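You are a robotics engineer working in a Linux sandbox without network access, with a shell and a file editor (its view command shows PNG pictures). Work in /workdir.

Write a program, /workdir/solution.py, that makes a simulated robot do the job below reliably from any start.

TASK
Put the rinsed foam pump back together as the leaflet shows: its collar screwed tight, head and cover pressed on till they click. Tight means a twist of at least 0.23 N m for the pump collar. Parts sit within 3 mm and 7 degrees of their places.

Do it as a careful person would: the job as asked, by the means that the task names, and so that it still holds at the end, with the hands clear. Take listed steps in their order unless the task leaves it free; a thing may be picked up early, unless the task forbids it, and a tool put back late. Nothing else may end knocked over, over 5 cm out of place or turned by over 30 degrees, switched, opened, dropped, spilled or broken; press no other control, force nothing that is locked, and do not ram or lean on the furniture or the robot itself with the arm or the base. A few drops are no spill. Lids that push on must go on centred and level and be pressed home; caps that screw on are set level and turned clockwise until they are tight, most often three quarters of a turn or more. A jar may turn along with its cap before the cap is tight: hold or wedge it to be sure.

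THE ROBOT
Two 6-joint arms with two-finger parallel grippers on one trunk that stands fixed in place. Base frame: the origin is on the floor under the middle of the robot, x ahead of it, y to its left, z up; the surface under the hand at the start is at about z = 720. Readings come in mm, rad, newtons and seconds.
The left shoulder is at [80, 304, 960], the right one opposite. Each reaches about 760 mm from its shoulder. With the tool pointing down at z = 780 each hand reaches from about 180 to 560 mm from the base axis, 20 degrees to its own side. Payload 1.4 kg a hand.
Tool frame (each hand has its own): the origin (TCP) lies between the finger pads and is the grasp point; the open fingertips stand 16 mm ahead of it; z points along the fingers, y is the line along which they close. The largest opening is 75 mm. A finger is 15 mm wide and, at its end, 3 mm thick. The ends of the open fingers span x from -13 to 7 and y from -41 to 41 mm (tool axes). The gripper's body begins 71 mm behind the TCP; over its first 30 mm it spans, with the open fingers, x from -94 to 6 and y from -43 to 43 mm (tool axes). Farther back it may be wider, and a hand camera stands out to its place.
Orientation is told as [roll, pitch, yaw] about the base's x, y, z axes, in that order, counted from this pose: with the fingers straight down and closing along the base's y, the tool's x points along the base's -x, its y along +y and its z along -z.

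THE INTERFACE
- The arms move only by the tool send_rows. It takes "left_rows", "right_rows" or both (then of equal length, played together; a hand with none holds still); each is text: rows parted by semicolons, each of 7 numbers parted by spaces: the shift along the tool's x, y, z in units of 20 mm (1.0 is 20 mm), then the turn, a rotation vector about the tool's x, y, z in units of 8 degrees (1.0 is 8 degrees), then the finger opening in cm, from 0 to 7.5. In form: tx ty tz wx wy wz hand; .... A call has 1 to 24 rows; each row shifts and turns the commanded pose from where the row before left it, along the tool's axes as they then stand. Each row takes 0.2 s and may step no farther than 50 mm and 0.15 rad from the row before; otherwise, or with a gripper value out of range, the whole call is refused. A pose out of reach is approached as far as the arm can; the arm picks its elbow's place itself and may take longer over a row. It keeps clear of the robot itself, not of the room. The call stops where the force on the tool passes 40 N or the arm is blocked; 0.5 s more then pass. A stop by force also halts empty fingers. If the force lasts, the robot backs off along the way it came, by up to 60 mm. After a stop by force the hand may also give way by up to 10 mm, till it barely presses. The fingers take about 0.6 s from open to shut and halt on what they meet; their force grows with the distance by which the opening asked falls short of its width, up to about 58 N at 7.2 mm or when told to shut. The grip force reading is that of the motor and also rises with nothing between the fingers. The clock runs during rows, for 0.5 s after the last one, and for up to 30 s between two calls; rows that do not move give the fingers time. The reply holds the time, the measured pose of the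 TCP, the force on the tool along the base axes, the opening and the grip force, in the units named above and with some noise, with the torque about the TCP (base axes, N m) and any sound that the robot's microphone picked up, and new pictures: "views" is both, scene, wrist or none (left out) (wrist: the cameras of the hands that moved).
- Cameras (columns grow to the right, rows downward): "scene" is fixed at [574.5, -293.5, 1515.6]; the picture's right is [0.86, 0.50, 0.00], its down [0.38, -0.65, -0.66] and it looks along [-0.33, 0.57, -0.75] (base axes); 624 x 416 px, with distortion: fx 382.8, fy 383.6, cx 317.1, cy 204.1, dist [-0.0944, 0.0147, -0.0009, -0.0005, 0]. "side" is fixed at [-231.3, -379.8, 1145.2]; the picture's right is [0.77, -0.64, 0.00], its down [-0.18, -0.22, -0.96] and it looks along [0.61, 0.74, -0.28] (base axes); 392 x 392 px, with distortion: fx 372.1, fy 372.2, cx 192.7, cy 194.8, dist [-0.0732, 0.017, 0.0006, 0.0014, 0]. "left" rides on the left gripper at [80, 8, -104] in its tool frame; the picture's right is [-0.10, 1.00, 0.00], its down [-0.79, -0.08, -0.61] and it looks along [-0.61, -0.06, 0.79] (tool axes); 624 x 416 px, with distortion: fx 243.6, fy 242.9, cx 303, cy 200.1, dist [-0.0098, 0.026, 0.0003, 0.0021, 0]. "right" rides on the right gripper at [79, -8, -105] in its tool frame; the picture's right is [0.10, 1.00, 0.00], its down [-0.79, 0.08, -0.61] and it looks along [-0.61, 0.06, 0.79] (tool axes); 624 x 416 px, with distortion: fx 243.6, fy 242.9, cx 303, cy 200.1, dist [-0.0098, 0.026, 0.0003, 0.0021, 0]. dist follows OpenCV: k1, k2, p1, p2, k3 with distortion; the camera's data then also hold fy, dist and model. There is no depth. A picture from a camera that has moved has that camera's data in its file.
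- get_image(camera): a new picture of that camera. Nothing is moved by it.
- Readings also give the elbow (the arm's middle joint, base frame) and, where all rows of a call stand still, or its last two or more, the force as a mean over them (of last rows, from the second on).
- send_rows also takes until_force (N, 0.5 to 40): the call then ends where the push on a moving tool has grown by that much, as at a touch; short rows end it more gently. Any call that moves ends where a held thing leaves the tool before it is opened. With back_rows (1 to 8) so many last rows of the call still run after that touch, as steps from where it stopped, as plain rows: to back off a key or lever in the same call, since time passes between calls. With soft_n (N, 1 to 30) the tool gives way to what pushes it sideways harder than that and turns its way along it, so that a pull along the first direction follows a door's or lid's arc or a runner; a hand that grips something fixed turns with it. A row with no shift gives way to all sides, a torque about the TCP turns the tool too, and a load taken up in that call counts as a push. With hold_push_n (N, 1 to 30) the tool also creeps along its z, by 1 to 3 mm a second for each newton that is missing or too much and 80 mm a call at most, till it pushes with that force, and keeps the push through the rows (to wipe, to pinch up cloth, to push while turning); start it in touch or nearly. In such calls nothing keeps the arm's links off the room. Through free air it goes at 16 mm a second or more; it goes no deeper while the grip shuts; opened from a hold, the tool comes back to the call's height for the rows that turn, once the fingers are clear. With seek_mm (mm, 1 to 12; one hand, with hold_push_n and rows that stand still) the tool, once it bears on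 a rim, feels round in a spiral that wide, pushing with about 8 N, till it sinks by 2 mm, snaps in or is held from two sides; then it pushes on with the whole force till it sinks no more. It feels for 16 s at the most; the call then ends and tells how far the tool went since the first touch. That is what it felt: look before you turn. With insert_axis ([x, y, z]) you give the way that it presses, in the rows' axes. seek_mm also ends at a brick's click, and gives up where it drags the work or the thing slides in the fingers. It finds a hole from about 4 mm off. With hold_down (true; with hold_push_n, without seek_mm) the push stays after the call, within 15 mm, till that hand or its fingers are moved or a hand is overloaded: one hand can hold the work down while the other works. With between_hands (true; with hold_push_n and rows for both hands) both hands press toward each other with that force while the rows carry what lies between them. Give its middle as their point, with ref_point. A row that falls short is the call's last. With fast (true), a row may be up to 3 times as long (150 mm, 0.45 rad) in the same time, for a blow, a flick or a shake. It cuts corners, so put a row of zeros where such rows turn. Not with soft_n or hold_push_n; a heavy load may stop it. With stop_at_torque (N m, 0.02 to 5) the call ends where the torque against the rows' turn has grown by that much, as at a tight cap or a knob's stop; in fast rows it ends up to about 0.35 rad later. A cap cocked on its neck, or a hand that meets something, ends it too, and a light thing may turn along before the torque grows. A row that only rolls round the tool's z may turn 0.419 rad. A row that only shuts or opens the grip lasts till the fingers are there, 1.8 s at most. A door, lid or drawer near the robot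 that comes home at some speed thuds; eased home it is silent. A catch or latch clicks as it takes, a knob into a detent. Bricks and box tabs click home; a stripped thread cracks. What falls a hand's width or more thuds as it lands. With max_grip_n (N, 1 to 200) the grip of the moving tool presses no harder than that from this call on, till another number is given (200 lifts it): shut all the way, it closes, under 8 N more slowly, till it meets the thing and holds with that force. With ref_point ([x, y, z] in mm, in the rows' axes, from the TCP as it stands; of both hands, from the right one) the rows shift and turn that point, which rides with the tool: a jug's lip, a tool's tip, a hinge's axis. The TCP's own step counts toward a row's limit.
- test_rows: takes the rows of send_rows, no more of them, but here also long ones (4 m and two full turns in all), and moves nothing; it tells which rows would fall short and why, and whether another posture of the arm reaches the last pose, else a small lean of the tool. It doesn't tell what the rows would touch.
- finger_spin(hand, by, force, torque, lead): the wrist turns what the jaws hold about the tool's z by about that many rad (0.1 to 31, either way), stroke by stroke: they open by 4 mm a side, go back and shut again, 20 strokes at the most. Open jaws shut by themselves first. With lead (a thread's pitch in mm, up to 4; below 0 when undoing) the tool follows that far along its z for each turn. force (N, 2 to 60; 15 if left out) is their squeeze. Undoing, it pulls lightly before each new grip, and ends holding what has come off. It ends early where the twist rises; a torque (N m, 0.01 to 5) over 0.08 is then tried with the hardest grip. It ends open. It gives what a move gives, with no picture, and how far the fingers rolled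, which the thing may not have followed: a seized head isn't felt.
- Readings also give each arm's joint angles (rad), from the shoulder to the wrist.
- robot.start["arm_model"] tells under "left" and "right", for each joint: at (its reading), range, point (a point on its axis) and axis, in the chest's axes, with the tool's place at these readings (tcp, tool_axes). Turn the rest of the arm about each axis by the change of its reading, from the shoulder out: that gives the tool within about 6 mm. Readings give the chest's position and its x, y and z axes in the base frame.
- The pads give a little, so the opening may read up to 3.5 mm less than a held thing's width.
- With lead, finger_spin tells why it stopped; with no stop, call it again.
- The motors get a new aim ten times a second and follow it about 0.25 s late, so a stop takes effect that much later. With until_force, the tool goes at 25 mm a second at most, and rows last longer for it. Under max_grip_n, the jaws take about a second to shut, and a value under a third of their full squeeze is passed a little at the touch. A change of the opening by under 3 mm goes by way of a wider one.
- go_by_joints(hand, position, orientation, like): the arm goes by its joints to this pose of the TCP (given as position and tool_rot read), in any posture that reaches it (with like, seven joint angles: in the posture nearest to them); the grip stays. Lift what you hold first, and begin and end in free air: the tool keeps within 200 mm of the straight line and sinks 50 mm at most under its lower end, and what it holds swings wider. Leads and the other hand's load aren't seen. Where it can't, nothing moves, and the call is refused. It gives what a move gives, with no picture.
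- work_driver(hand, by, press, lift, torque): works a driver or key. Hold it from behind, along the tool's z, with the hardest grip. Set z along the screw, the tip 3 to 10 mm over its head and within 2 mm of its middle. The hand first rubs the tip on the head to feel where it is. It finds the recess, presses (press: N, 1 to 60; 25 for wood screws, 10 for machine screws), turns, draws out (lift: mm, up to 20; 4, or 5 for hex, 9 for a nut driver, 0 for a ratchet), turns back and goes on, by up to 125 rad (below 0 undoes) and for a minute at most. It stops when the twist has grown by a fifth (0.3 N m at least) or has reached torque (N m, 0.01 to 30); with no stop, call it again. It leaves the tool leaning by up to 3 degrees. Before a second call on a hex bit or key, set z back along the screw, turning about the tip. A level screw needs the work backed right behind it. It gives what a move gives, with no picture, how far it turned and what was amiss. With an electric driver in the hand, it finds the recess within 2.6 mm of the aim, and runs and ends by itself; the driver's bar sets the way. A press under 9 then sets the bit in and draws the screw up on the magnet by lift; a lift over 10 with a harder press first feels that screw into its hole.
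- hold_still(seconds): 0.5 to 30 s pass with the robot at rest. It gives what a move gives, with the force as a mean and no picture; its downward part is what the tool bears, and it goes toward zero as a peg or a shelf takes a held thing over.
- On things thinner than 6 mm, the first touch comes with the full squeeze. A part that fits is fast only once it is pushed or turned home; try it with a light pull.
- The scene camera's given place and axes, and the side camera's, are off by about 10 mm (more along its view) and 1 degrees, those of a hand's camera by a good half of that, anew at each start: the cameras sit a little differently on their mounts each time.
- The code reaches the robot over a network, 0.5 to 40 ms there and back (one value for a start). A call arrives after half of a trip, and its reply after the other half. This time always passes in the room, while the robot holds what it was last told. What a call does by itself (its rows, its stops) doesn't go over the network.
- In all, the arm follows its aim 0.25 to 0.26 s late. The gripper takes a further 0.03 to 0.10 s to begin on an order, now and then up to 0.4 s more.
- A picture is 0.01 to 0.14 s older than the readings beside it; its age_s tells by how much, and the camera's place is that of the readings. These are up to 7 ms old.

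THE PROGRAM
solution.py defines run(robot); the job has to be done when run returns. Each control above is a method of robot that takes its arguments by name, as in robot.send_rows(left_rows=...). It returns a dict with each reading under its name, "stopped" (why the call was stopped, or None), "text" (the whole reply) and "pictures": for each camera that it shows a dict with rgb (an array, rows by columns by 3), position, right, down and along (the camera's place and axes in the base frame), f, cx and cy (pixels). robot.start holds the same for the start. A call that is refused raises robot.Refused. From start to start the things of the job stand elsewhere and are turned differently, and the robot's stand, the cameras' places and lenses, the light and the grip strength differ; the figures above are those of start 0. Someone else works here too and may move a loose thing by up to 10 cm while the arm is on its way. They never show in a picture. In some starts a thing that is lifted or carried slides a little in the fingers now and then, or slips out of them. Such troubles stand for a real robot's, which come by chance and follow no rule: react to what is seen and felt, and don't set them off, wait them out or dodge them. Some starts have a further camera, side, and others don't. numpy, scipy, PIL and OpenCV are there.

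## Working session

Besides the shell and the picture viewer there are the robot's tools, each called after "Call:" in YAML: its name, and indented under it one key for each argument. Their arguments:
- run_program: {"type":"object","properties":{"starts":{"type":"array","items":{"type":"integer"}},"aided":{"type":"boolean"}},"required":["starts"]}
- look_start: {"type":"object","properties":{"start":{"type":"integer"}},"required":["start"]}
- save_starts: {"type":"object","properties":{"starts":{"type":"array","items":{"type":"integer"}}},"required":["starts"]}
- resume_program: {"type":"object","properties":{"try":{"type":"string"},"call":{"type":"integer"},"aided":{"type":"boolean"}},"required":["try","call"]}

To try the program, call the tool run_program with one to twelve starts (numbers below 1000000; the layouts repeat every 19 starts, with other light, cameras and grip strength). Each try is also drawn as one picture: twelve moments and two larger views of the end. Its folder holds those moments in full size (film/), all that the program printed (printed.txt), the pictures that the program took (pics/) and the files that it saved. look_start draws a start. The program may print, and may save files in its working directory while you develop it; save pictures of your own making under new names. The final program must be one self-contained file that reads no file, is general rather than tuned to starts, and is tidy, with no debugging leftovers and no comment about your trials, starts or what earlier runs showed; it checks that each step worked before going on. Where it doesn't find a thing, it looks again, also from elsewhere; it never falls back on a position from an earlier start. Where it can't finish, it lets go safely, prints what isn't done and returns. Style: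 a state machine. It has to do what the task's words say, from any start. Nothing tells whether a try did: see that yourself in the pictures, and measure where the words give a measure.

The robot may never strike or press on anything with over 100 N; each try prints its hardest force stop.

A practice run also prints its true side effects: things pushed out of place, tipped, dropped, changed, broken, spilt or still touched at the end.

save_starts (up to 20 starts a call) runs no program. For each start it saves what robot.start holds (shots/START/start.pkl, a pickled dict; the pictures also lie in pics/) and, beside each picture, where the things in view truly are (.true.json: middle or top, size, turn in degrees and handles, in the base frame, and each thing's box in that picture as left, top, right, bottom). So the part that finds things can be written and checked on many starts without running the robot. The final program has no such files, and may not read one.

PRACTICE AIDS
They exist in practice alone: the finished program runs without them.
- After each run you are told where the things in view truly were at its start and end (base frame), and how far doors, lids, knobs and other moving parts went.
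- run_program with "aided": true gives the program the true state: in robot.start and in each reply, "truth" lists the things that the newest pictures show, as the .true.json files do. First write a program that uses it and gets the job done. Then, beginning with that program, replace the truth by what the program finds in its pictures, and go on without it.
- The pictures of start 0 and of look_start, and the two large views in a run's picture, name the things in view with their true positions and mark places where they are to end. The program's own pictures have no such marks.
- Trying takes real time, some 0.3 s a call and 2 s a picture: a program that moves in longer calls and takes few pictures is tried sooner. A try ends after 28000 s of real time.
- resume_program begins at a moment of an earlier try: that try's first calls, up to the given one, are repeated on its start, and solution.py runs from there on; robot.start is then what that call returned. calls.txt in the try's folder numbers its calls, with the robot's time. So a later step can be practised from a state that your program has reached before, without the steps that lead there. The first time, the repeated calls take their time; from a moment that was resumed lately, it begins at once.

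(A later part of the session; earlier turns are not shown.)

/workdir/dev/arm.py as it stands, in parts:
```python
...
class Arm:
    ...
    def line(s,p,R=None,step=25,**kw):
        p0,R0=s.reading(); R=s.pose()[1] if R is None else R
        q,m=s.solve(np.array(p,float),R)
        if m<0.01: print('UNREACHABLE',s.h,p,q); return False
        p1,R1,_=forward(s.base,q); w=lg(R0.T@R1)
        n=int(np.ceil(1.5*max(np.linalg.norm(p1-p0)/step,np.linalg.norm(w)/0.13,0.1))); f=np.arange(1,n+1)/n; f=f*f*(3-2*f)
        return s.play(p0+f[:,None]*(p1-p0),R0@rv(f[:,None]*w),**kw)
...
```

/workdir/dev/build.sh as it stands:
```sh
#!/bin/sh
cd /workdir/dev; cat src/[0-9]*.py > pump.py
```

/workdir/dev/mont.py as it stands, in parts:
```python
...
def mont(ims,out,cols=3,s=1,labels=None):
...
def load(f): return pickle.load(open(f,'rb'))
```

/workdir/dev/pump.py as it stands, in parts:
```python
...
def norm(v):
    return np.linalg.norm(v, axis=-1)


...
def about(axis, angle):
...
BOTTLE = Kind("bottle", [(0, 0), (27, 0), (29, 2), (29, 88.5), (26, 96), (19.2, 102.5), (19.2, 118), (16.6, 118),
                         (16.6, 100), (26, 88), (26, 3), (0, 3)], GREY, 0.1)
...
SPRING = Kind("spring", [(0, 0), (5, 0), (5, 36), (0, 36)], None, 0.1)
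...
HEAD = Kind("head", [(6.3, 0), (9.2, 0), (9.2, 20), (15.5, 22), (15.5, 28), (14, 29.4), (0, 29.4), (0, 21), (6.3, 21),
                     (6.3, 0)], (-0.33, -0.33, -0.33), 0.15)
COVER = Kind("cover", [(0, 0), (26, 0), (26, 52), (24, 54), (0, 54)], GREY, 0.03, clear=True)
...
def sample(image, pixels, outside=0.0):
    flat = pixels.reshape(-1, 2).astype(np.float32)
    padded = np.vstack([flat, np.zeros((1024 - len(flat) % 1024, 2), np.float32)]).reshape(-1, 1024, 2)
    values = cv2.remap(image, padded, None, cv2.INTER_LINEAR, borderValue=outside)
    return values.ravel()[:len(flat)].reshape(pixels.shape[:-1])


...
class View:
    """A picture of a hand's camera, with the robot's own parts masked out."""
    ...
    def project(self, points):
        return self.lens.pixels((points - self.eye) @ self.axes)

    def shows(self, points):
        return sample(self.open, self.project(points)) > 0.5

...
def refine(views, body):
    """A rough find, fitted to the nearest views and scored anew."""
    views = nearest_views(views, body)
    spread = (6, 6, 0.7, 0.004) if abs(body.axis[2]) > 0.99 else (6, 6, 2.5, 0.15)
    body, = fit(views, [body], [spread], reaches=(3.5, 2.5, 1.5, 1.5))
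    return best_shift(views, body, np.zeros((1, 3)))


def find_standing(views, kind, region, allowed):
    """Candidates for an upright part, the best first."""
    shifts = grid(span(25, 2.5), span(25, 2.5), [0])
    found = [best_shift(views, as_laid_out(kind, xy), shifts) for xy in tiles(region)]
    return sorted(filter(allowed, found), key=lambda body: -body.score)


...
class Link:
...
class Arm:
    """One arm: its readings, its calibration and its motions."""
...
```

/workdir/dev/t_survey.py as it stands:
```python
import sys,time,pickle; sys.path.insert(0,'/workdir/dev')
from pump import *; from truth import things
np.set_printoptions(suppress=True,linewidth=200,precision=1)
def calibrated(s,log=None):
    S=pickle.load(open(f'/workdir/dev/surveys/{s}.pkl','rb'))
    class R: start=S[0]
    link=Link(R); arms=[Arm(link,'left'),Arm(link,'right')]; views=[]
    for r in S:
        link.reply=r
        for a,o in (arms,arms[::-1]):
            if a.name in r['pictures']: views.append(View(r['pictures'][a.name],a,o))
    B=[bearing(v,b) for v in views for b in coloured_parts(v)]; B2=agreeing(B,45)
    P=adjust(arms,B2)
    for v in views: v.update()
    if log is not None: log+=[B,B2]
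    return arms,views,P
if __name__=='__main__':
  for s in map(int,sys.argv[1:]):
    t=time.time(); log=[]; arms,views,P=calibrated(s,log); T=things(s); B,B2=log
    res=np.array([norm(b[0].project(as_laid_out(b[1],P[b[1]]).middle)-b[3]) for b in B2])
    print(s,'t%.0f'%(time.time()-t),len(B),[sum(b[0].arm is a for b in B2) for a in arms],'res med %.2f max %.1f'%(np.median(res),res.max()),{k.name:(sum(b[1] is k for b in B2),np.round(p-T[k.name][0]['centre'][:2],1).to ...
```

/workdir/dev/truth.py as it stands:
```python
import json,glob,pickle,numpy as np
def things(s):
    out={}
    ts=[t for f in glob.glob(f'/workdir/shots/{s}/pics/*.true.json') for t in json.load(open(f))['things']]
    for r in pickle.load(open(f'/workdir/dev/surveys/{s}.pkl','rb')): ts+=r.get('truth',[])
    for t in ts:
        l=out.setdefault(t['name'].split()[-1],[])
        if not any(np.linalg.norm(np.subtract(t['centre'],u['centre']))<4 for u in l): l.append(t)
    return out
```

```bash
cd /workdir; cat dev/arm.py; cat dev/phys.py; cat solution.py; cat dev/crop.py dev/show.py dev/mont.py
```

```text
import numpy as np
from scipy.spatial.transform import Rotation as Rot
from vis import rv,lg,unit
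DOWN=np.diag([-1.,1.,-1.]); UP=np.array([0,0,1.]); TABLE=720.
LOW=np.array([-2.5,-1.536,-1.536,-3.107,-1.536,-2.059]); HIGH=np.array([2.5,2.059,1.483,-0.035,1.536,2.059])
UPPER,FORE,FORE_ANGLE,WRIST=264.0,np.hypot(245,60),np.arctan2(245,60),74.0
TO_WRIST=np.array([-44.0,0,-166.2])
def about(axis,angle):
    angle=np.asarray(angle,float); R=np.zeros(angle.shape+(3,3)); i,j=(axis+1)%3,(axis+2)%3
    R[...,axis,axis]=1; R[...,i,i]=R[...,j,j]=np.cos(angle); R[...,j,i]=np.sin(angle); R[...,i,j]=-np.sin(angle)
    return R
def facing(yaw,lean=0.0,roll=0.0): return about(2,yaw)@about(1,-np.asarray(lean))@about(0,roll)@DOWN
def forward(base,q):
    """TCP, tool axes and the chain of joints"""
    a=np.cumsum(q[...,1:4],-1)+[0,FORE_ANGLE,np.pi]; L=np.array([UPPER,FORE,WRIST])
    z=np.zeros(q.shape[:-1]+(1,))
    r=20+np.concatenate([z,np.cumsum(L*np.sin(a),-1)],-1); h=np.concatenate([z,np.cumsum(L*np.cos(a),-1)],-1)
    chain=base+np.stack([r*np.cos(q[...,:1]),r*np.sin(q[...,:1]),h],-1)
    R=about(2,q[...,0])@about(1,a[...,2]-np.pi)@about(0,q[...,4])@about(2,q[...,5])@DOWN
    return chain[...,3,:]-R@TO_WRIST,R,chain
def inverse(base,p,R):
    w=p+R@TO_WRIST-base; q0=np.arctan2(w[...,1],w[...,0]); M=about(2,-q0)@R@DOWN
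    pitch=np.arctan2(M[...,0,2],M[...,2,2]); q4=-np.arcsin(np.clip(M[...,1,2],-1,1)); q5=np.arctan2(M[...,1,0],M[...,1,1])
    r=np.hypot(w[...,0],w[...,1])-20+WRIST*np.sin(pitch); h=w[...,2]+WRIST*np.cos(pitch)
    c=(r*r+h*h-UPPER**2-FORE**2)/(2*UPPER*FORE); bend=np.arccos(np.clip(c,-1,1))
    q1=np.arctan2(r,h)-np.arctan2(FORE*np.sin(bend),UPPER+FORE*np.cos(bend)); q2=bend-FORE_ANGLE
    q=np.stack([q0,q1,q2,pitch-q1-q2,q4,q5],-1)
    return q,np.minimum(np.minimum(q-LOW,HIGH-q).min(-1),bend-0.3)
def bias(err,q):
    p,R,chain=forward(np.zeros(3),q); hand=p+R@[-44,0,-120]; out=np.stack([np.cos(q[...,0]),np.sin(q[...,0]),0*q[...,0]],-1)
    lever=((hand[...,None,:]-chain[...,:3,:])*out[...,None,:]).sum(-1)/300
    d=np.zeros(q.shape)+err[:6]; d[...,1:4]+=err[6:9]*(lever-[0.9,0.5,0]); return d/100
class Arm:
    def __init__(s,robot,h,shared):
        s.robot=robot; s.h=h; s.side=1 if h=='left' else -1; s.sh=shared; s.base=np.array([60,300*s.side,960.]); s.err=np.zeros(15); s.g=7.5
    def read(s,k): return s.sh['r'][s.h+'_'+k]
    def reading(s): return np.array(s.read('position'),float),Rot.from_euler('xyz',s.read('tool_rot')).as_matrix()@DOWN
    def joints(s): return inverse(s.base,*s.reading())[0]
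    def true(s,q,err=None):
        err=s.err if err is None else err
        p,R,_=forward(s.base,q+bias(err,q)); return p+err[9:12]+R@err[12:15],R
    def pose(s): return s.true(s.joints())
    def solve(s,p,R):
        q,m=inverse(s.base,p-s.err[9:12]-R@s.err[12:15],R); q=q-bias(s.err,q-bias(s.err,q))
        return q,np.minimum(m,np.minimum(q-LOW,HIGH-q).min(-1))
    def play(s,P,Rs,**kw):
        p,R=s.reading(); rows=[]
        for p1,R1 in zip(P,Rs):
            rows.append(' '.join('%.4f'%v for v in np.r_[R.T@(p1-p)/20,lg(R.T@R1)/np.radians(8),s.g])); p,R=p1,R1
        for i in range(0,len(rows),24):
            s.sh['r']=r=s.robot.send_rows(**{s.h+'_rows':';'.join(rows[i:i+24])},**kw)
            if r['stopped'] or 'out of reach' in r['text']: print('!!',s.h,r['stopped'],[l for l in r['text'].split('\n') if 'reach' in l]); return False
        return True
    def line(s,p,R=None,step=25,**kw):
        p0,R0=s.reading(); R=s.pose()[1] if R is None else R
        q,m=s.solve(np.array(p,float),R)
        if m<0.01: print('UNREACHABLE',s.h,p,q); return False
        p1,R1,_=forward(s.base,q); w=lg(R0.T@R1)
        n=int(np.ceil(1.5*max(np.linalg.norm(p1-p0)/step,np.linalg.norm(w)/0.13,0.1))); f=np.arange(1,n+1)/n; f=f*f*(3-2*f)
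        return s.play(p0+f[:,None]*(p1-p0),R0@rv(f[:,None]*w),**kw)
    def swing(s,p,R):
        q0=s.joints(); q,m=s.solve(np.array(p,float),R)
        if m<0.01: print('UNREACHABLE',s.h,p,q); return False
        P,Rs,_=forward(s.base,q0+np.linspace(0,1,21)[:,None]*(q-q0))
        d=max(np.linalg.norm(np.diff(P,axis=0),axis=1).max()/35,np.linalg.norm(lg(Rs[1:]@Rs[:-1].transpose(0,2,1)),axis=1).max()/0.14)*20
        n=int(np.ceil(1.5*d+0.01)); f=np.arange(1,n+1)/n; f=f*f*(3-2*f)
        return s.play(*forward(s.base,q0+f[:,None]*(q-q0))[:2])
    def settle(s,p,R,tol=0.5,n=5):
        for k in range(n):
            e=np.linalg.norm(s.pose()[0]-p)
            if e<tol: break
            s.line(p,R)
        return k,round(e,2)
    def grip(s,mm,**kw):
        s.g=mm/10; s.sh['r']=s.robot.send_rows(**{s.h+'_rows':'0 0 0 0 0 0 %.3f'%s.g},**kw)
    def pic(s,tag=None):
        import pickle
        r=s.robot.get_image(camera=s.h); s.truth={t['name'].split()[-1]:t for t in r.get('truth',[])}
        if tag: pickle.dump(dict(pic=r['pictures'][s.h],r={k:v for k,v in s.sh['r'].items() if k!='pictures'},truth=r.get('truth')),open(tag+'.pkl','wb'))
        return r['pictures'][s.h]
import sys; sys.path.insert(0,'/workdir/dev')
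from arm import *; import pickle
np.set_printoptions(suppress=True,linewidth=200,precision=2)
class X:
    def __init__(s,robot):
        s.robot=robot; s.sh={'r':robot.start}; s.L=Arm(robot,'left',s.sh); s.R=Arm(robot,'right',s.sh)
        E=pickle.load(open('/workdir/dev/E.pkl','rb')); s.L.err=E[13,'left']; s.R.err=E[13,'right']
        s.T={}; s.upd(robot.start)
        for A in (s.L,s.R): A.g=min(7.5,A.read('finger_gap')/10)
    def upd(s,r):
        for t in r.get('truth',[]): s.T[t['name'].split()[-1]]=t
    def pic(s,tag,both=True):
        for A in (s.L,s.R) if both else (s.L,):
            A.pic(tag+'_'+A.h); s.T.update(A.truth)
    def c(s,n): return np.array(s.T[n]['centre'])
    def say(s,tag,*ns):
        L=s.L; print(tag,'t',s.sh['r']['time_s'],'tcp',L.pose()[0],'F',L.read('ft_force'),'Mz',L.read('ft_torque')[2],'gap',L.read('finger_gap'),[l for l in s.sh['r']['text'].split('\n') if 'sound' in l.lower() or 'click' in l.lower()],s.sh['r']['stopped'],[(n,s.T[n]['centre'],s.T[n]['tilt'],s.T[n]['yaw']) for n in ns if n in s.T])
    def pick(s,n,tip,d,f,yaw,lean=0):
        L=s.L; c=s.c(n); Rt=facing(yaw,lean); p=np.r_[c[:2],TABLE+tip]-Rt[:,2]*(16 if lean==0 else 10)
        L.g=min(75,d+18)/10; L.swing(np.r_[p[:2],930],Rt); L.line(p-Rt[:,2]*50,Rt); L.settle(p-Rt[:,2]*50,Rt)
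        s.pic(n+'_a',False); c2=s.c(n)
        if np.linalg.norm(c2-c)>3: print('moved',c2-c); return s.pick(n,tip,d,f,yaw,lean)
        L.line(p,Rt,10); L.settle(p,Rt); s.pic(n+'_b',False); c2=s.c(n)
        if np.linalg.norm(c2-c)>3: print('moved late',c2-c); L.line(p+[0,0,100],Rt); return s.pick(n,tip,d,f,yaw,lean)
        L.grip(0,max_grip_n=f); L.line(np.r_[p[:2],940],Rt); s.pic(n+'_up',False); s.say('picked',n)
    def over(s,n,W,zc,Rt,tag=None):
        L=s.L
        for k in range(3):
            s.pic('tmp',False); e=np.r_[W[:2],zc]-s.c(n)
            if np.abs(e).max()<0.6: break
            assert np.abs(e).max()<90
            p=L.pose()[0]+e; L.line(p,Rt,10); L.settle(p,Rt,0.4)
        if tag: s.pic(tag)
        s.say('over',n)
    def down(s,dz,Rt,step=2):
        L=s.L; p=L.pose()[0]
        for z in np.arange(step,dz+.01,step):
            L.line(p-[0,0,z],Rt,3); print('  ',L.pose()[0]-p,L.read('ft_force'),s.sh['r']['stopped'] or '',[l for l in s.sh['r']['text'].split('\n') if 'sound' in l.lower() or 'click' in l.lower()] or '')
    def let(s,n,d,Rt):
        L=s.L; L.grip(d+8); p=L.pose()[0]; L.line(p+[0,0,50],Rt); s.pic(n+'_in'); s.say('let',n,'bottle')
import sys; sys.path.insert(0,'/workdir/dev')
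from phys import *
from logrobot import Log
import json,glob,time
def row(A,p1,R1):
    p,R=A.reading(); return ' '.join('%.4f'%v for v in np.r_[R.T@(p1-p)/20,lg(R.T@R1)/np.radians(8),A.g])
def run(robot):
    x=X(robot); L,R=x.L,x.R; L.g=7
    x.pic('tmp'); W=x.c('bottle')
    R.swing([W[0],W[1]-170,900],facing(1.55,1.3))
    for k,yaw in enumerate((-1.4,-0.7,0,0.7,1.4)):
        L.line([W[0],W[1],920],facing(yaw)); L.line([W[0],W[1],846],facing(yaw)); L.settle([W[0],W[1],846],facing(yaw)); out=[]
        for lean in (1.15,1.25,1.35,1.45):
            o=''
            for h in (35,45,55,65,75,85):
                Rh=facing(1.55,lean); ph=np.r_[W[:2],720+h]-Rh[:,2]*5
                r=robot.test_rows(right_rows=row(R,ph,Rh))
                if k==0 and lean==1.15 and h in(35,85): print(r['text'])
                o+='X' if 'short' in r['text'] and 'meet' in r['text'] else '.'
            out.append(o)
        print(yaw,out)
    print(list(r))
import sys; sys.path.insert(0,'/workdir/dev')
from mont import *; from vis import Lens
def crop(f,name,w,dy=0,dx=0,size=400):
    d=load(f); p=d['pic']; t=[t for t in d['truth'] if t['name'].endswith(name)][0]
    R=np.array([p['right'],p['down'],p['along']]).T; u=Lens(p).pixels((np.array(t['centre'])-p['position'])@R)
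    if name=='collar':
        r,g,b=p['rgb'].astype(float).transpose(2,0,1); m=((g-b)/(r+g+b+30)>0.13)&(g>0.66*r)&(r>g)
        n,lab,st,ce=cv2.connectedComponentsWithStats(m.astype(np.uint8)); u=ce[1+st[1:,4].argmax()]
    cx,cy=int(u[0])+dx,int(u[1])+dy
    im=cv2.copyMakeBorder(p['rgb'][:,:,::-1],200,200,200,200,0)[cy+200-w:cy+200+w,cx+200-w:cx+200+w][::-1,::-1]
    return cv2.resize((255*(im/255.)**0.7).astype(np.uint8),(size,size),interpolation=cv2.INTER_CUBIC)
import sys; sys.path.insert(0,'/workdir/dev')
from mont import *
run=sys.argv[1]; ims=[];lab=[]
for n in sys.argv[2:]:
    n,*o=n.split(':'); d=load(f'/workdir/runs/{run}/{n}.pkl'); im=d['pic']['rgb'][::-1,::-1,::-1]
    cx,cy,w=[int(v) for v in o] if o else (312,260,120)
    im=cv2.copyMakeBorder(im,200,200,200,200,0)[cy+200-w:cy+200+w,cx+200-w:cx+200+w]
    ims.append(cv2.resize((255*(im/255.)**0.7).astype(np.uint8),(400,400),interpolation=cv2.INTER_CUBIC)); lab.append(n)
mont(ims,'/workdir/pics/m.png',4,1,lab)
import pickle,cv2,numpy as np,sys
def mont(ims,out,cols=3,s=1,labels=None):
    ims=[np.ascontiguousarray(i) for i in ims]
    ims=[cv2.resize(i,None,fx=s,fy=s,interpolation=cv2.INTER_CUBIC) for i in ims]
    H=max(i.shape[0] for i in ims);W=max(i.shape[1] for i in ims)
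    ims=[cv2.copyMakeBorder(i,0,H-i.shape[0],0,W-i.shape[1],cv2.BORDER_CONSTANT) for i in ims]
    if labels:
        for i,l in zip(ims,labels): cv2.putText(i,str(l),(4,16),0,0.5,(0,255,255),1)
    while len(ims)%cols: ims.append(np.zeros_like(ims[0]))
    cv2.imwrite(out,np.vstack([np.hstack(ims[j:j+cols]) for j in range(0,len(ims),cols)]))
def load(f): return pickle.load(open(f,'rb'))
```

```bash
cd /workdir/dev; python3 -c "
from truth import things
import json
for k,v in things(0).items():
    for t in v: print(k,json.dumps({a:b for a,b in t.items() if a not in('box',)}))
"; ls ../start0/pics; cat ../runs/024*/printed.txt | tail -30
```

```text
bottle {"name": "pump bottle", "centre": [304.0, 473.0, 779.0], "size": [58.0, 58.0, 118.0], "yaw": -115.0, "tilt": 0, "foot_top_z": [720.0, 838.0]}
barrel {"name": "pump barrel", "centre": [323.0, 160.0, 732.0], "size": [38.0, 38.0, 114.0], "yaw": 41.0, "tilt": 80, "foot_top_z": [696.0, 768.0]}
spring {"name": "pump spring", "centre": [424.0, 113.0, 738.0], "size": [10.0, 10.0, 36.0], "yaw": -70.0, "tilt": 0, "foot_top_z": [720.0, 756.0]}
pin {"name": "valve pin", "centre": [326.0, 352.0, 748.0], "size": [10.0, 10.0, 46.0], "yaw": -91.0, "tilt": 0, "foot_top_z": [725.0, 771.0]}
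piston {"name": "pump piston", "centre": [365.0, 242.0, 743.0], "size": [27.0, 27.0, 47.0], "yaw": 177.0, "tilt": 0, "foot_top_z": [720.0, 767.0]}
mesh {"name": "foam mesh", "centre": [466.0, 169.0, 730.0], "size": [12.0, 12.0, 20.0], "yaw": 177.0, "tilt": 0, "foot_top_z": [720.0, 740.0]}
collar {"name": "pump collar", "centre": [322.0, -2.0, 735.0], "size": [51.0, 51.0, 30.0], "yaw": 162.0, "tilt": 0, "foot_top_z": [720.0, 750.0]}
head {"name": "pump head", "centre": [410.0, 204.0, 734.0], "size": [31.0, 36.0, 29.0], "yaw": 0.0, "tilt": 0, "foot_top_z": [720.0, 749.0]}
cover {"name": "pump cover", "centre": [468.0, -52.0, 747.0], "size": [52.0, 52.0, 54.0], "yaw": 143.0, "tilt": 0, "foot_top_z": [720.0, 774.0]}
housing {"name": "filter housing", "centre": [305.0, -145.0, 785.0], "size": [58.0, 58.0, 130.0], "yaw": -90.0, "tilt": 0, "foot_top_z": [720.0, 850.0]}
housing {"name": "filter housing", "centre": [393.0, -145.0, 785.0], "size": [58.0, 58.0, 130.0], "yaw": -90.0, "tilt": 0, "foot_top_z": [720.0, 850.0]}
housing {"name": "filter housing", "centre": [481.0, -145.0, 785.0], "size": [58.0, 58.0, 130.0], "yaw": -90.0, "tilt": 0, "foot_top_z": [720.0, 850.0]}
holder {"name": "parts holder", "centre": [371.0, 351.0, 762.0], "size": [60.0, 230.0, 84.0], "yaw": -91.0, "tilt": 0, "foot_top_z": [720.0, 804.0]}
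cartridge {"name": "sediment cartridge", "centre": [305.0, -240.0, 777.0], "size": [37.0, 37.0, 115.0], "yaw": -90.0, "tilt": 0, "foot_top_z": [720.0, 835.0]}
cartridge {"name": "carbon cartridge", "centre": [393.0, -240.0, 777.0], "size": [37.0, 37.0, 115.0], "yaw": -90.0, "tilt": 0, "foot_top_z": [720.0, 835.0]}
cartridge {"name": "ceramic cartridge", "centre": [481.0, -240.0, 777.0], "size": [37.0, 37.0, 115.0], "yaw": -90.0, "tilt": 0, "foot_top_z": [720.0, 835.0]}
grid {"name": "drip grid", "centre": [227.0, -200.0, 733.0], "size": [70.0, 41.0, 26.0], "yaw": -90.0, "tilt": 0, "foot_top_z": [720.0, 746.0]}
leaflet {"name": "leaflet", "centre": [643.0, 238.0, 853.0], "size": [420.0, 193.0, 265.0], "yaw": -91.0, "tilt": 0, "foot_top_z": [720.0, 985.0]}
ring {"name": "seal ring", "centre": [245.0, -352.0, 734.0], "size": [57.0, 57.0, 4.0], "yaw": -90.0, "tilt": 0, "foot_top_z": [732.0, 736.0]}
ring {"name": "seal ring", "centre": [245.0, -440.0, 734.0], "size": [57.0, 57.0, 4.0], "yaw": -90.0, "tilt": 0, "foot_top_z": [732.0, 736.0]}
rest {"name": "seal rest", "centre": [245.0, -440.0, 726.0], "size": [250.0, 36.0, 12.0], "yaw": -90.0, "tilt": 0, "foot_top_z": [720.0, 732.0]}
000_left.json
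000_left.png
000_right.json
000_right.png
000_scene.json
000_scene.png
000_side.json
000_side.png
over t 287.3 tcp [228.56 226.97 868.79] F [-2.1, 1.0, -0.1] Mz -0.04 gap 49.9 [] None [('collar', [229.0, 227.0, 865.0], 0, 87.0)]
over t 293.9 tcp [227.77 225.84 866.18] F [1.1, -0.2, 0.2] Mz 0.04 gap 49.9 [] None [('collar', [229.0, 226.0, 863.0], 0, 87.0)]
[227.05 225.41 864.56] [1.4, 0.0, 0.1] -0.02 [228.0, 226.0, 862.0] [846.0, 877.0] 1 [228.0, 227.0, 779.0] 166.0 281.0
[227.19 226.43 863.  ] [-0.7, 0.1, -0.3] -0.02 [228.0, 226.0, 860.0] [845.0, 875.0] 0 [228.0, 227.0, 779.0] 166.0 280.0
[228.01 225.9  859.99] [0.2, -0.3, 0.0] -0.01 [229.0, 226.0, 857.0] [841.0, 872.0] 1 [228.0, 227.0, 779.0] 166.0 281.0
[228.19 225.86 858.77] [0.6, -0.1, 0.9] -0.01 [229.0, 226.0, 855.0] [840.0, 870.0] 0 [228.0, 227.0, 779.0] 166.0 281.0
[227.99 225.34 856.78] [0.2, 0.1, 0.7] 0.0 [229.0, 226.0, 854.0] [839.0, 869.0] 0 [228.0, 227.0, 779.0] 166.0 281.0
[228.2  226.   853.54] [0.0, 0.2, 1.5] 0.04 [229.0, 226.0, 850.0] [835.0, 866.0] 1 [228.0, 227.0, 779.0] 166.0 281.0
[227.82 226.02 852.18] [-0.2, -0.3, -0.1] -0.02 [228.0, 226.0, 849.0] [834.0, 864.0] 0 [228.0, 227.0, 779.0] 166.0 281.0
[227.93 225.4  850.31] [2.6, -0.2, 0.1] 0.01 [229.0, 226.0, 847.0] [832.0, 862.0] 0 [229.0, 226.0, 779.0] 166.0 281.0
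[228.12 225.71 850.2 ] [1.4, 0.3, 3.5] 0.01 [229.0, 226.0, 847.0] [832.0, 862.0] 0 [229.0, 226.0, 779.0] 166.0 281.0
[228.12 225.51 850.1 ] [1.6, 0.7, 7.8] 0.01 [229.0, 226.0, 847.0] [832.0, 862.0] 0 [229.0, 226.0, 779.0] 166.0 281.0
[227.87 223.82 849.37] [0.7, -0.9, 8.6] 0.04 [228.0, 225.0, 846.0] [831.0, 862.0] 0 [228.0, 225.0, 779.0] 163.0 221.0
[227.83 221.53 848.55] [-0.2, -0.1, 10.0] 0.02 [228.0, 224.0, 846.0] [830.0, 861.0] 0 [229.0, 225.0, 779.0] 162.0 158.0
[230.21 222.62 850.43] [-0.4, 0.7, 9.2] 0.04 [229.0, 225.0, 845.0] [830.0, 860.0] 0 [229.0, 225.0, 779.0] 158.0 98.0
[232.29 219.46 849.78] [-0.3, 0.1, 8.9] -0.02 [234.0, 224.0, 844.0] [829.0, 860.0] 0 [234.0, 224.0, 779.0] 145.0 47.0
[236.28 219.96 848.43] [1.5, -0.2, 8.1] 0.03 [236.0, 222.0, 844.0] [829.0, 859.0] 1 [236.0, 222.0, 779.0] 136.0 352.0
[235.22 218.22 847.9 ] [-1.0, 0.3, 9.1] 0.02 [236.0, 222.0, 843.0] [828.0, 859.0] 1 [236.0, 222.0, 779.0] 135.0 289.0
[237.7  219.63 847.1 ] [-0.8, -0.8, 9.3] 0.01 [237.0, 221.0, 842.0] [827.0, 858.0] 0 [237.0, 222.0, 779.0] 133.0 228.0
[239.26 216.   846.59] [-0.1, -0.2, 8.8] 0.01 [240.0, 219.0, 842.0] [827.0, 857.0] 1 [241.0, 220.0, 779.0] 123.0 174.0
[243.09 216.45 846.46] [0.5, -0.4, 8.6] 0.02 [243.0, 218.0, 841.0] [826.0, 856.0] 0 [243.0, 218.0, 779.0] 114.0 119.0
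[242.2  213.03 845.97] [-0.4, -1.5, 9.6] 0.05 [242.0, 216.0, 841.0] [826.0, 856.0] 0 [242.0, 216.0, 779.0] 70.0 99.0
[244.84 213.13 845.75] [1.5, 0.0, 9.3] 0.07 [245.0, 215.0, 841.0] [826.0, 856.0] 0 [245.0, 215.0, 779.0] 7.0 99.0
[243.17 208.83 845.53] [-1.7, -1.7, 9.3] 0.07 [243.0, 211.0, 841.0] [826.0, 856.0] 0 [244.0, 211.0, 779.0] -57.0 99.0
```

View /workdir/start0/pics/000_scene.png

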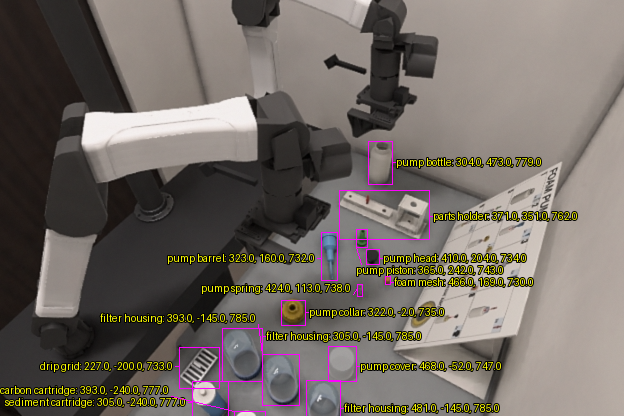

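```bash
cd /workdir/dev; python3 -c "
from truth import things
for s in range(19):
    T=things(s); o=''
    for n in 'bottle barrel spring pin piston collar mesh head cover holder leaflet'.split():
        if n in T:
            t=T[n][0]; o+=' %s(%d,%d'%(n[:3],*t['centre'][:2])+(',z%d t%d y%d'%(t['centre'][2],t['tilt'],t['yaw']) if t['tilt']>2 or n in('spring',) and t['centre'][2]!=738 else ',y%d'%t['yaw'] if n in('holder','leaflet') else '')+')'
    print(s,o,'hou',[tuple(map(int,t['centre'][:2])) for t in T['housing']][:1])
"
```

```text
0  bot(304,473) bar(323,160,z732 t80 y41) spr(424,113) pin(326,352) pis(365,242) col(322,-2) mes(466,169) hea(410,204) cov(468,-52) hol(371,351,y-91) lea(643,238,y-91) hou [(305, -145)]
1  bot(359,243) bar(485,110,z732 t80 y159) spr(446,186) pin(269,320) pis(222,76) col(343,1) mes(460,220) hea(243,224) cov(385,134) hol(314,320,y-90) lea(638,208,y-89) hou [(305, -145)]
2  bot(386,217) bar(270,161,z732 t80 y179) spr(469,184) pin(350,364) pis(472,104) col(388,67) mes(485,232) hea(334,-25) cov(260,59) hol(394,372,y-80) lea(633,306,y-88) hou [(305, -145)]
3  bot(427,452) bar(541,239,z732 t80 y-7) spr(343,97) pin(311,307) pis(517,68) col(435,172) mes(450,241) hea(438,9) cov(328,214) hol(356,310,y-87) lea(679,133,y-89) hou [(355, -145)]
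4  bot(234,232) bar(430,410,z732 t80 y62) spr(266,386) pin(270,335) pis(395,119) col(386,-51) mes(248,47) hea(327,222) cov(306,74) hol(315,335,y-90) lea(589,220,y-90) hou [(255, -145)]
5  bot(270,229) bar(377,280,z734 t84 y44) spr(412,426) pin(267,331) pis(431,77) col(385,-60) mes(492,165) hea(409,19) cov(369,153) hol(312,333,y-87) lea(631,213,y-89) hou [(305, -145)]
6  bot(354,456) bar(504,267,z732 t80 y159) spr(306,152) pin(320,335) pis(439,2) col(294,224) mes(411,252) hea(328,74) cov(463,150) hol(365,335,y-90) lea(639,220,y-90) hou [(305, -145)]
7  bot(261,114) bar(366,183,z732 t80 y179) spr(265,47) pin(264,313) pis(412,162) col(452,25) mes(240,458) hea(430,227) cov(244,210) hol(308,321,y-79) lea(632,155,y-89) hou [(305, -145)]
8  bot(485,137) bar(457,2,z732 t80 y32) spr(319,358,z743 t0 y79) pin(324,331) pis(379,56) col(311,203) mes(439,208) hea(234,195) cov(317,124) hol(369,322,y-102) lea(642,189,y-89) hou [(305, -195)]
9  bot(342,370) bar(280,329,z732 t80 y-95) spr(367,92) pin(285,272) pis(228,159) col(245,-34) mes(421,196) hea(371,22) cov(340,171) hol(330,274,y-88) lea(591,193,y-88) hou [(255, -195)]
10  bot(584,-51) bar(464,211,z732 t80 y149) spr(254,305,z727 t99 y94) pin(340,318) pis(405,460) col(322,138) mes(421,224) hea(503,11) cov(401,85) hol(385,318,y-90) lea(680,297,y-91) hou [(355, -145)]
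11  bot(478,186) bar(290,86,z732 t80 y-20) spr(205,333) pin(327,347) pis(347,258) col(292,-16) mes(411,239) hea(237,181) cov(395,-35) hol(372,353,y-82) lea(635,292,y-93) hou [(305, -145)]
12  bot(390,-131) bar(403,270,z740 t91 y-172) spr(429,36) pin(291,238) pis(292,-136) col(274,50) mes(205,63) hea(342,102) cov(329,-31) hol(336,237,y-91) lea(589,91,y-88) hou [(255, -245)]
13  bot(230,228) bar(400,55,z732 t80 y-56) spr(331,457) pin(272,333) pis(331,152) col(270,16) mes(339,267) hea(218,119) cov(453,211) hol(317,336,y-86) lea(637,213,y-89) hou [(305, -145)]
14  bot(332,207) bar(392,420,z731 t81 y-89) spr(521,381,z743 t0 y-160) pin(364,362) pis(450,470) col(280,29) mes(508,246) hea(394,284) cov(419,74) hol(408,371,y-78) lea(689,220,y-90) hou [(355, -145)]
15  bot(487,238) bar(247,151,z732 t80 y63) spr(237,20) pin(321,323) pis(350,447) col(396,148) mes(192,322) hea(315,-4) cov(406,-40) hol(366,328,y-84) lea(645,195,y-91) hou [(305, -145)]
16  bot(396,244) bar(430,389,z734 t84 y157) spr(303,271) pin(257,349) pis(281,457) col(353,-18) mes(297,229) hea(226,181) cov(219,81) hol(302,349,y-89) lea(577,238,y-89) hou [(255, -145)]
17  bot(296,210) bar(406,444,z732 t80 y-48) spr(228,423) pin(332,310) pis(479,-18) col(383,180) mes(448,440) hea(496,212) cov(344,58) hol(377,313,y-87) lea(642,210,y-90) hou [(305, -145)]
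18  bot(318,224) bar(417,309,z732 t80 y2) spr(232,177) pin(241,338) pis(386,-27) col(231,-111) mes(412,147) hea(217,52) cov(335,121) hol(284,324,y-108) lea(571,207,y-89) hou [(255, -195)]
```

```bash
cd /workdir/dev; sh build.sh; cat > cache.py <<'E'
import sys,pickle,os; sys.path.insert(0,'/workdir/dev')
import pump; from pump import *; from truth import things
from t_survey import calibrated
def survey(s):
    """views in the true gauge (rigid 2D alignment returned too)"""
    S=pickle.load(open(f'/workdir/dev/surveys/{s}.pkl','rb')); f=f'/workdir/dev/surveys/cal{s}.pk'
    if not os.path.exists(f):
        arms,views,P=calibrated(s); pickle.dump(([a.error for a in arms],{k.name:p for k,p in P.items()}),open(f,'wb'))
    E,P=pickle.load(open(f,'rb'))
    class R: start=S[0]
    link=Link(R); arms=[Arm(link,'left'),Arm(link,'right')]; views=[]
    for a,e in zip(arms,E): a.error=e
    for r in S:
        link.reply=r
        for a,o in (arms,arms[::-1]):
            if a.name in r['pictures']: views.append(View(r['pictures'][a.name],a,o))
    T=things(s); A=np.array([T[k][0]['centre'][:2] for k in P]); B=np.array(list(P.values()))
    a,b=A-A.mean(0),B-B.mean(0); ang=np.arctan2((a[:,0]*b[:,1]-a[:,1]*b[:,0]).sum(),(a*b).sum())
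    def to(p): return about(2,ang)@(np.array(p)-np.r_[A.mean(0),0])+np.r_[B.mean(0),0]
    for l in T.values():
        for t in l: t['c']=to(t['centre']); t['y']=np.radians(t['yaw'])+ang
    return arms,views,P,T
E
cat > t_scene.py <<'E'
from cache import *; import time
np.set_printoptions(suppress=True,linewidth=220,precision=1)
region=((170,-170),(620,500))
for s in map(int,sys.argv[1:]):
    arms,views,P,T=survey(s); o=''
    for kind in (BOTTLE,COVER,HEAD,SPRING):
        t=time.time(); F=find_standing(views,kind,region,lambda b:True)
        c=T[kind.name][0]['c']; F=[refine(views,b) for b in F[:5]]; F.sort(key=lambda b:-b.score)
        good=[b for b in F if norm(b.middle-c)<8]; bad=[b for b in F if norm(b.middle-c)>15]
        o+=' | %s %s bad %.2f@%s t%.0f'%(kind.name,'%.2f e%.1f'%(good[0].score,norm(good[0].middle-c)) if good else 'NONE',bad[0].score if bad else 0,min(T,key=lambda n:min(norm(t['c'][:2]-bad[0].middle[:2]) for t in T[n]))[:4] if bad else '',time.time()-t)
    print(s,o,flush=True)
E
(python3 t_scene.py 0 1 2 3 4 5 6 7 8 9 > /tmp/a.txt 2>&1 &  python3 t_scene.py 10 11 12 13 14 15 16 17 18 > /tmp/b.txt 2>&1; wait); cat /tmp/a.txt /tmp/b.txt
```

```text
0  | bottle 0.75 e5.4 bad 0.28@leaf t19 | cover 0.85 e4.4 bad 0.59@bott t15 | head 0.70 e4.0 bad 0.49@leaf t9 | spring 0.79 e1.2 bad 0.62@pin t7
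1  | bottle 0.81 e2.9 bad 0.36@leaf t14 | cover 0.80 e1.1 bad 0.41@head t15 | head 0.74 e2.8 bad 0.42@leaf t8 | spring 0.85 e0.6 bad 0.67@pin t7
2  | bottle 0.80 e3.5 bad 0.38@leaf t18 | cover 0.63 e1.4 bad 0.42@pist t17 | head 0.76 e2.5 bad 0.44@leaf t11 | spring 0.84 e0.7 bad 0.57@pin t10
3  | bottle 0.73 e2.8 bad 0.44@hous t18 | cover 0.80 e1.5 bad 0.63@bott t14 | head 0.72 e1.8 bad 0.31@leaf t9 | spring 0.87 e2.0 bad 0.72@pin t7
4  | bottle 0.63 e1.8 bad 0.31@leaf t13 | cover 0.83 e2.0 bad 0.44@bott t13 | head 0.71 e2.4 bad 0.48@leaf t8 | spring 0.84 e0.3 bad 0.65@pin t7
5  | bottle 0.78 e3.5 bad 0.32@leaf t15 | cover 0.81 e0.8 bad 0.41@bott t14 | head 0.72 e1.4 bad 0.47@leaf t8 | spring 0.85 e1.3 bad 0.67@pin t8
6  | bottle 0.83 e3.2 bad 0.29@leaf t15 | cover 0.81 e1.3 bad 0.48@bott t13 | head 0.77 e4.7 bad 0.39@coll t12 | spring 0.88 e1.5 bad 0.57@hold t10
7  | bottle 0.45 e2.5 bad 0.37@coll t14 | cover 0.76 e1.1 bad 0.48@bott t12 | head 0.71 e2.8 bad 0.46@leaf t9 | spring 0.87 e2.3 bad 0.60@pin t8
8  | bottle 0.49 e0.5 bad 0.37@leaf t15 | cover 0.70 e0.7 bad 0.46@bott t13 | head 0.74 e2.7 bad 0.43@leaf t10 | spring 0.57 e5.2 bad 0.60@hold t10
9  | bottle 0.74 e1.0 bad 0.34@leaf t19 | cover 0.71 e2.0 bad 0.45@bott t16 | head 0.73 e4.9 bad 0.46@leaf t10 | spring 0.82 e1.1 bad 0.64@pin t9
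10  | bottle 0.50 e3.7 bad 0.35@leaf t20 | cover 0.78 e2.6 bad 0.44@head t15 | head 0.67 e4.3 bad 0.49@leaf t9 | spring NONE bad 0.67@spri t7
11  | bottle 0.59 e1.8 bad 0.29@bott t14 | cover 0.88 e1.6 bad 0.55@bott t14 | head 0.73 e2.4 bad 0.41@leaf t8 | spring 0.87 e1.5 bad 0.58@head t7
12  | bottle 0.81 e6.0 bad 0.46@bott t19 | cover 0.79 e1.9 bad 0.56@bott t17 | head 0.56 e3.2 bad 0.60@pist t11 | spring 0.84 e3.1 bad 0.57@pin t10
13  | bottle 0.67 e3.0 bad 0.25@barr t18 | cover 0.80 e3.1 bad 0.43@leaf t15 | head 0.78 e3.3 bad 0.49@leaf t9 | spring 0.82 e1.2 bad 0.52@pin t8
14  | bottle 0.65 e3.2 bad 0.33@leaf t14 | cover 0.65 e2.8 bad 0.49@leaf t13 | head 0.68 e3.4 bad 0.51@leaf t8 | spring NONE bad 0.50@pin t7
15  | bottle 0.42 e3.5 bad 0.34@cove t14 | cover 0.79 e2.5 bad 0.49@bott t13 | head 0.73 e0.6 bad 0.36@pist t9 | spring 0.89 e1.4 bad 0.50@hold t8
16  | bottle 0.75 e1.5 bad 0.34@cove t15 | cover 0.66 e0.7 bad 0.44@hous t15 | head 0.71 e3.1 bad 0.44@leaf t12 | spring 0.80 e2.1 bad 0.74@head t9
17  | bottle 0.73 e4.7 bad 0.35@leaf t18 | cover 0.78 e1.8 bad 0.46@bott t13 | head 0.77 e2.6 bad 0.52@barr t8 | spring 0.84 e1.9 bad 0.69@pin t9
18  | bottle 0.85 e2.3 bad 0.29@barr t12 | cover 0.76 e0.9 bad 0.46@bott t12 | head 0.72 e2.8 bad 0.58@leaf t11 | spring 0.88 e0.3 bad 0.63@head t10
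```

```bash
cd /workdir/dev; cat > t_look.py <<'E'
from cache import *; from mont import mont
def crops(s,name,n=3,w=110,off=(0,0,0),sel=None):
    arms,views,P,T=survey(s); c=T[name][0]['c']+off
    V=sorted((v for v in views if v.shows(c[None]).all()),key=lambda v:norm(v.eye-c)); out=[]
    for v in (V[:n] if sel is None else [V[i] for i in sel]):
        u=v.project(c).astype(int); im=cv2.copyMakeBorder(np.clip(v.rgb[:,:,::-1]*0.55,0,1),200,200,200,200,0)[u[1]+200-w:u[1]+200+w,u[0]+200-w:u[0]+200+w][::-1,::-1]
        out.append(cv2.resize((255*im**0.8).astype(np.uint8),(400,400),interpolation=cv2.INTER_CUBIC))
    return out
if __name__=='__main__':
    mont(crops(12,'barrel',4)+crops(13,'holder',4,130)+crops(10,'spring',2,60)+crops(14,'spring',2,60),'/workdir/pics/m.png',4)
E
python3 t_look.py
```

```text
(no output)
```

View /workdir/pics/m.png

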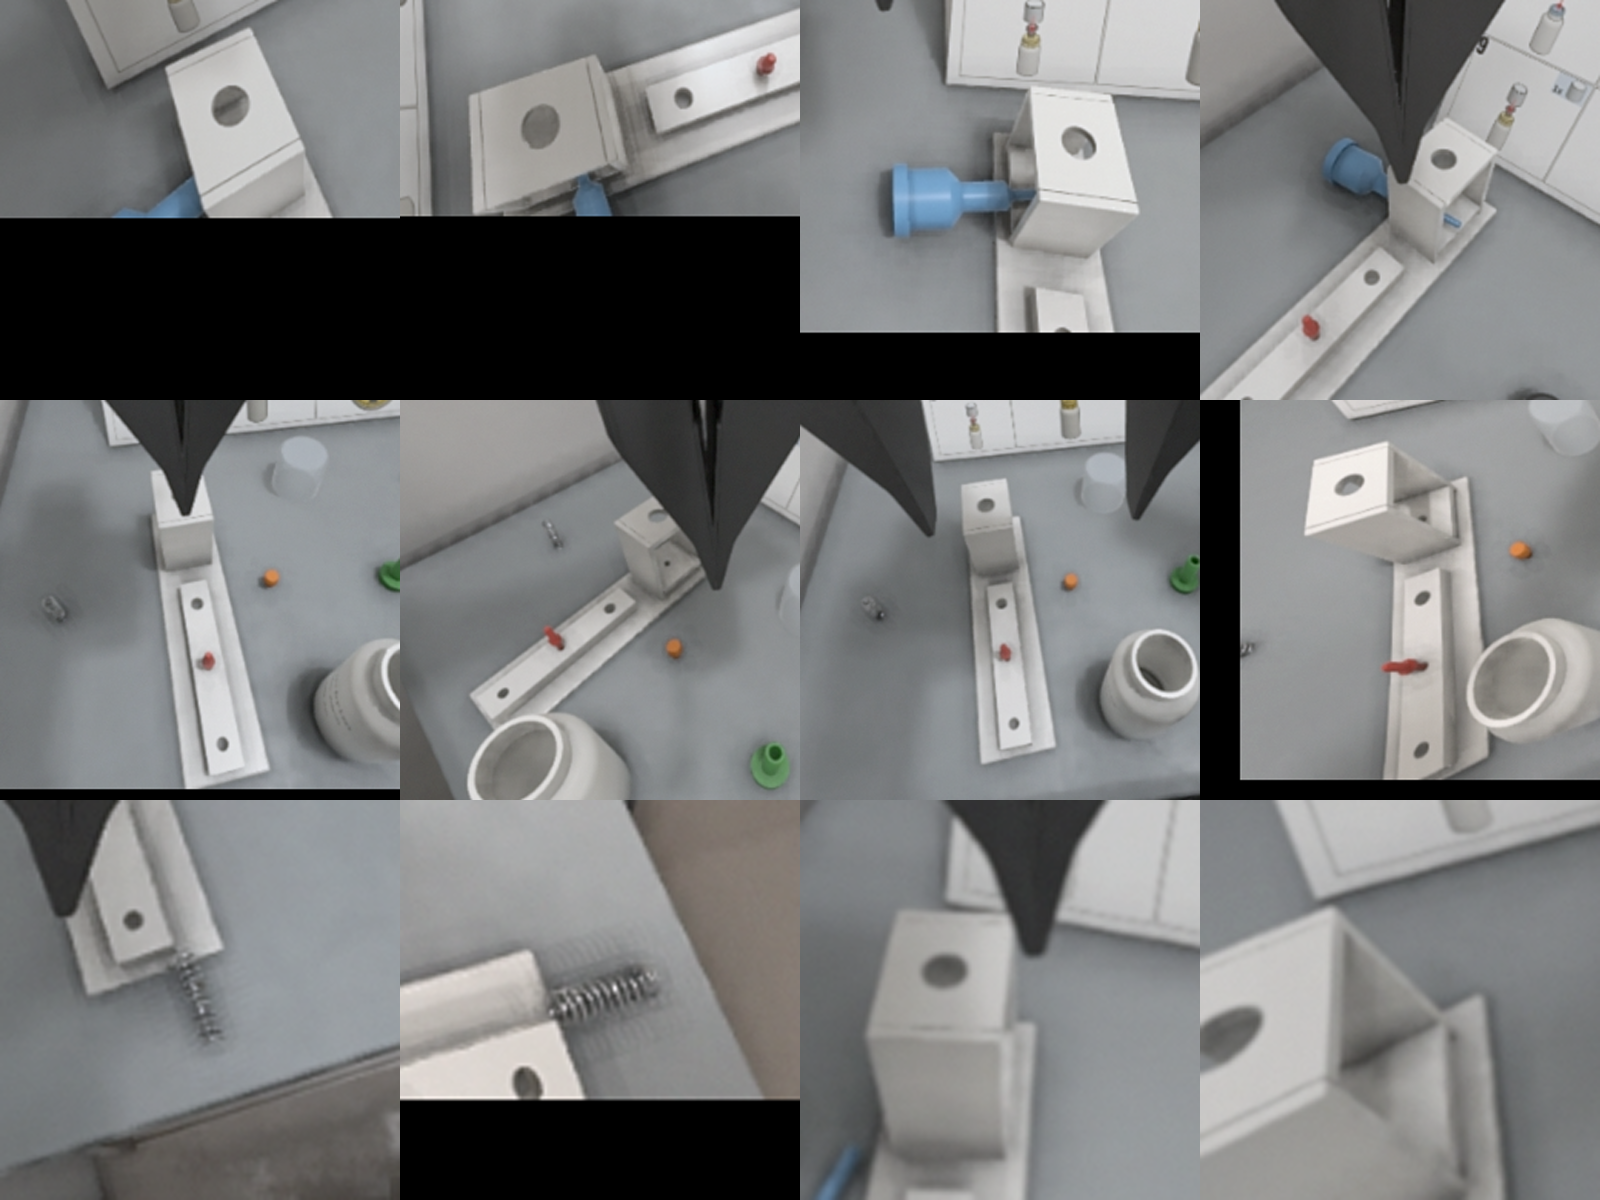

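```bash
cd /workdir/dev; cat > t_ortho.py <<'E'
from cache import *; from mont import mont
def ortho(views,origin,ex,ey,xr,yr,sc=3,n=3,tick=10):
    xs=np.arange(xr[0],xr[1],1/sc); ys=np.arange(yr[0],yr[1],1/sc)
    pts=origin+xs[None,:,None]*ex+ys[:,None,None]*ey; acc=[];ws=[]
    for v in views:
        u=v.project(pts); w=sample(v.open,u)*(200/norm(pts-v.eye))**n
        acc.append(np.stack([sample(np.ascontiguousarray(v.rgb[:,:,c]),u) for c in (2,1,0)],-1)*w[...,None]); ws.append(w)
    im=sum(acc)/(sum(ws)[...,None]+1e-9); im=(255*np.clip(im*0.55,0,1)**0.8).astype(np.uint8).copy()
    for x in range(-1000,1000,tick):
        c=int((x-xr[0])*sc); r=int((x-yr[0])*sc); big=x%(5*tick)==0
        cv2.line(im,(c,0),(c,14 if big else 6),(0,0,255)); cv2.line(im,(0,r),(14 if big else 6,r),(0,0,255))
        if big: cv2.putText(im,str(x),(c+2,24),0,0.4,(0,0,255)); cv2.putText(im,str(x),(16,r+4),0,0.4,(0,0,255))
    return im
if __name__=='__main__':
    ims=[]
    for s in (13,2):
        arms,views,P,T=survey(s); h=T['holder'][0]; A=about(2,h['y']+np.pi/2)
        for z in (725,740,804): ims.append(ortho(views,np.r_[P['pin'],z],A[:,0],A[:,1],(-85,175),(-45,45)))
    mont([ims[i] for i in (0,3,1,4,2,5)],'/workdir/pics/m.png',2)
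    ims=[]
    for s in (13,7):
        arms,views,P,T=survey(s); h=T['leaflet'][0]; A=about(2,h['y']+np.pi/2)
        ims.append(ortho(views,np.r_[h['c'][:2],720]-96*A[:,0],A[:,1],A@LEAFLET_SLOPE,(-260,260),(-30,200),1.5))
    mont(ims,'/workdir/pics/n.png',2)
E
python3 t_ortho.py
```

```text
(no output)
```

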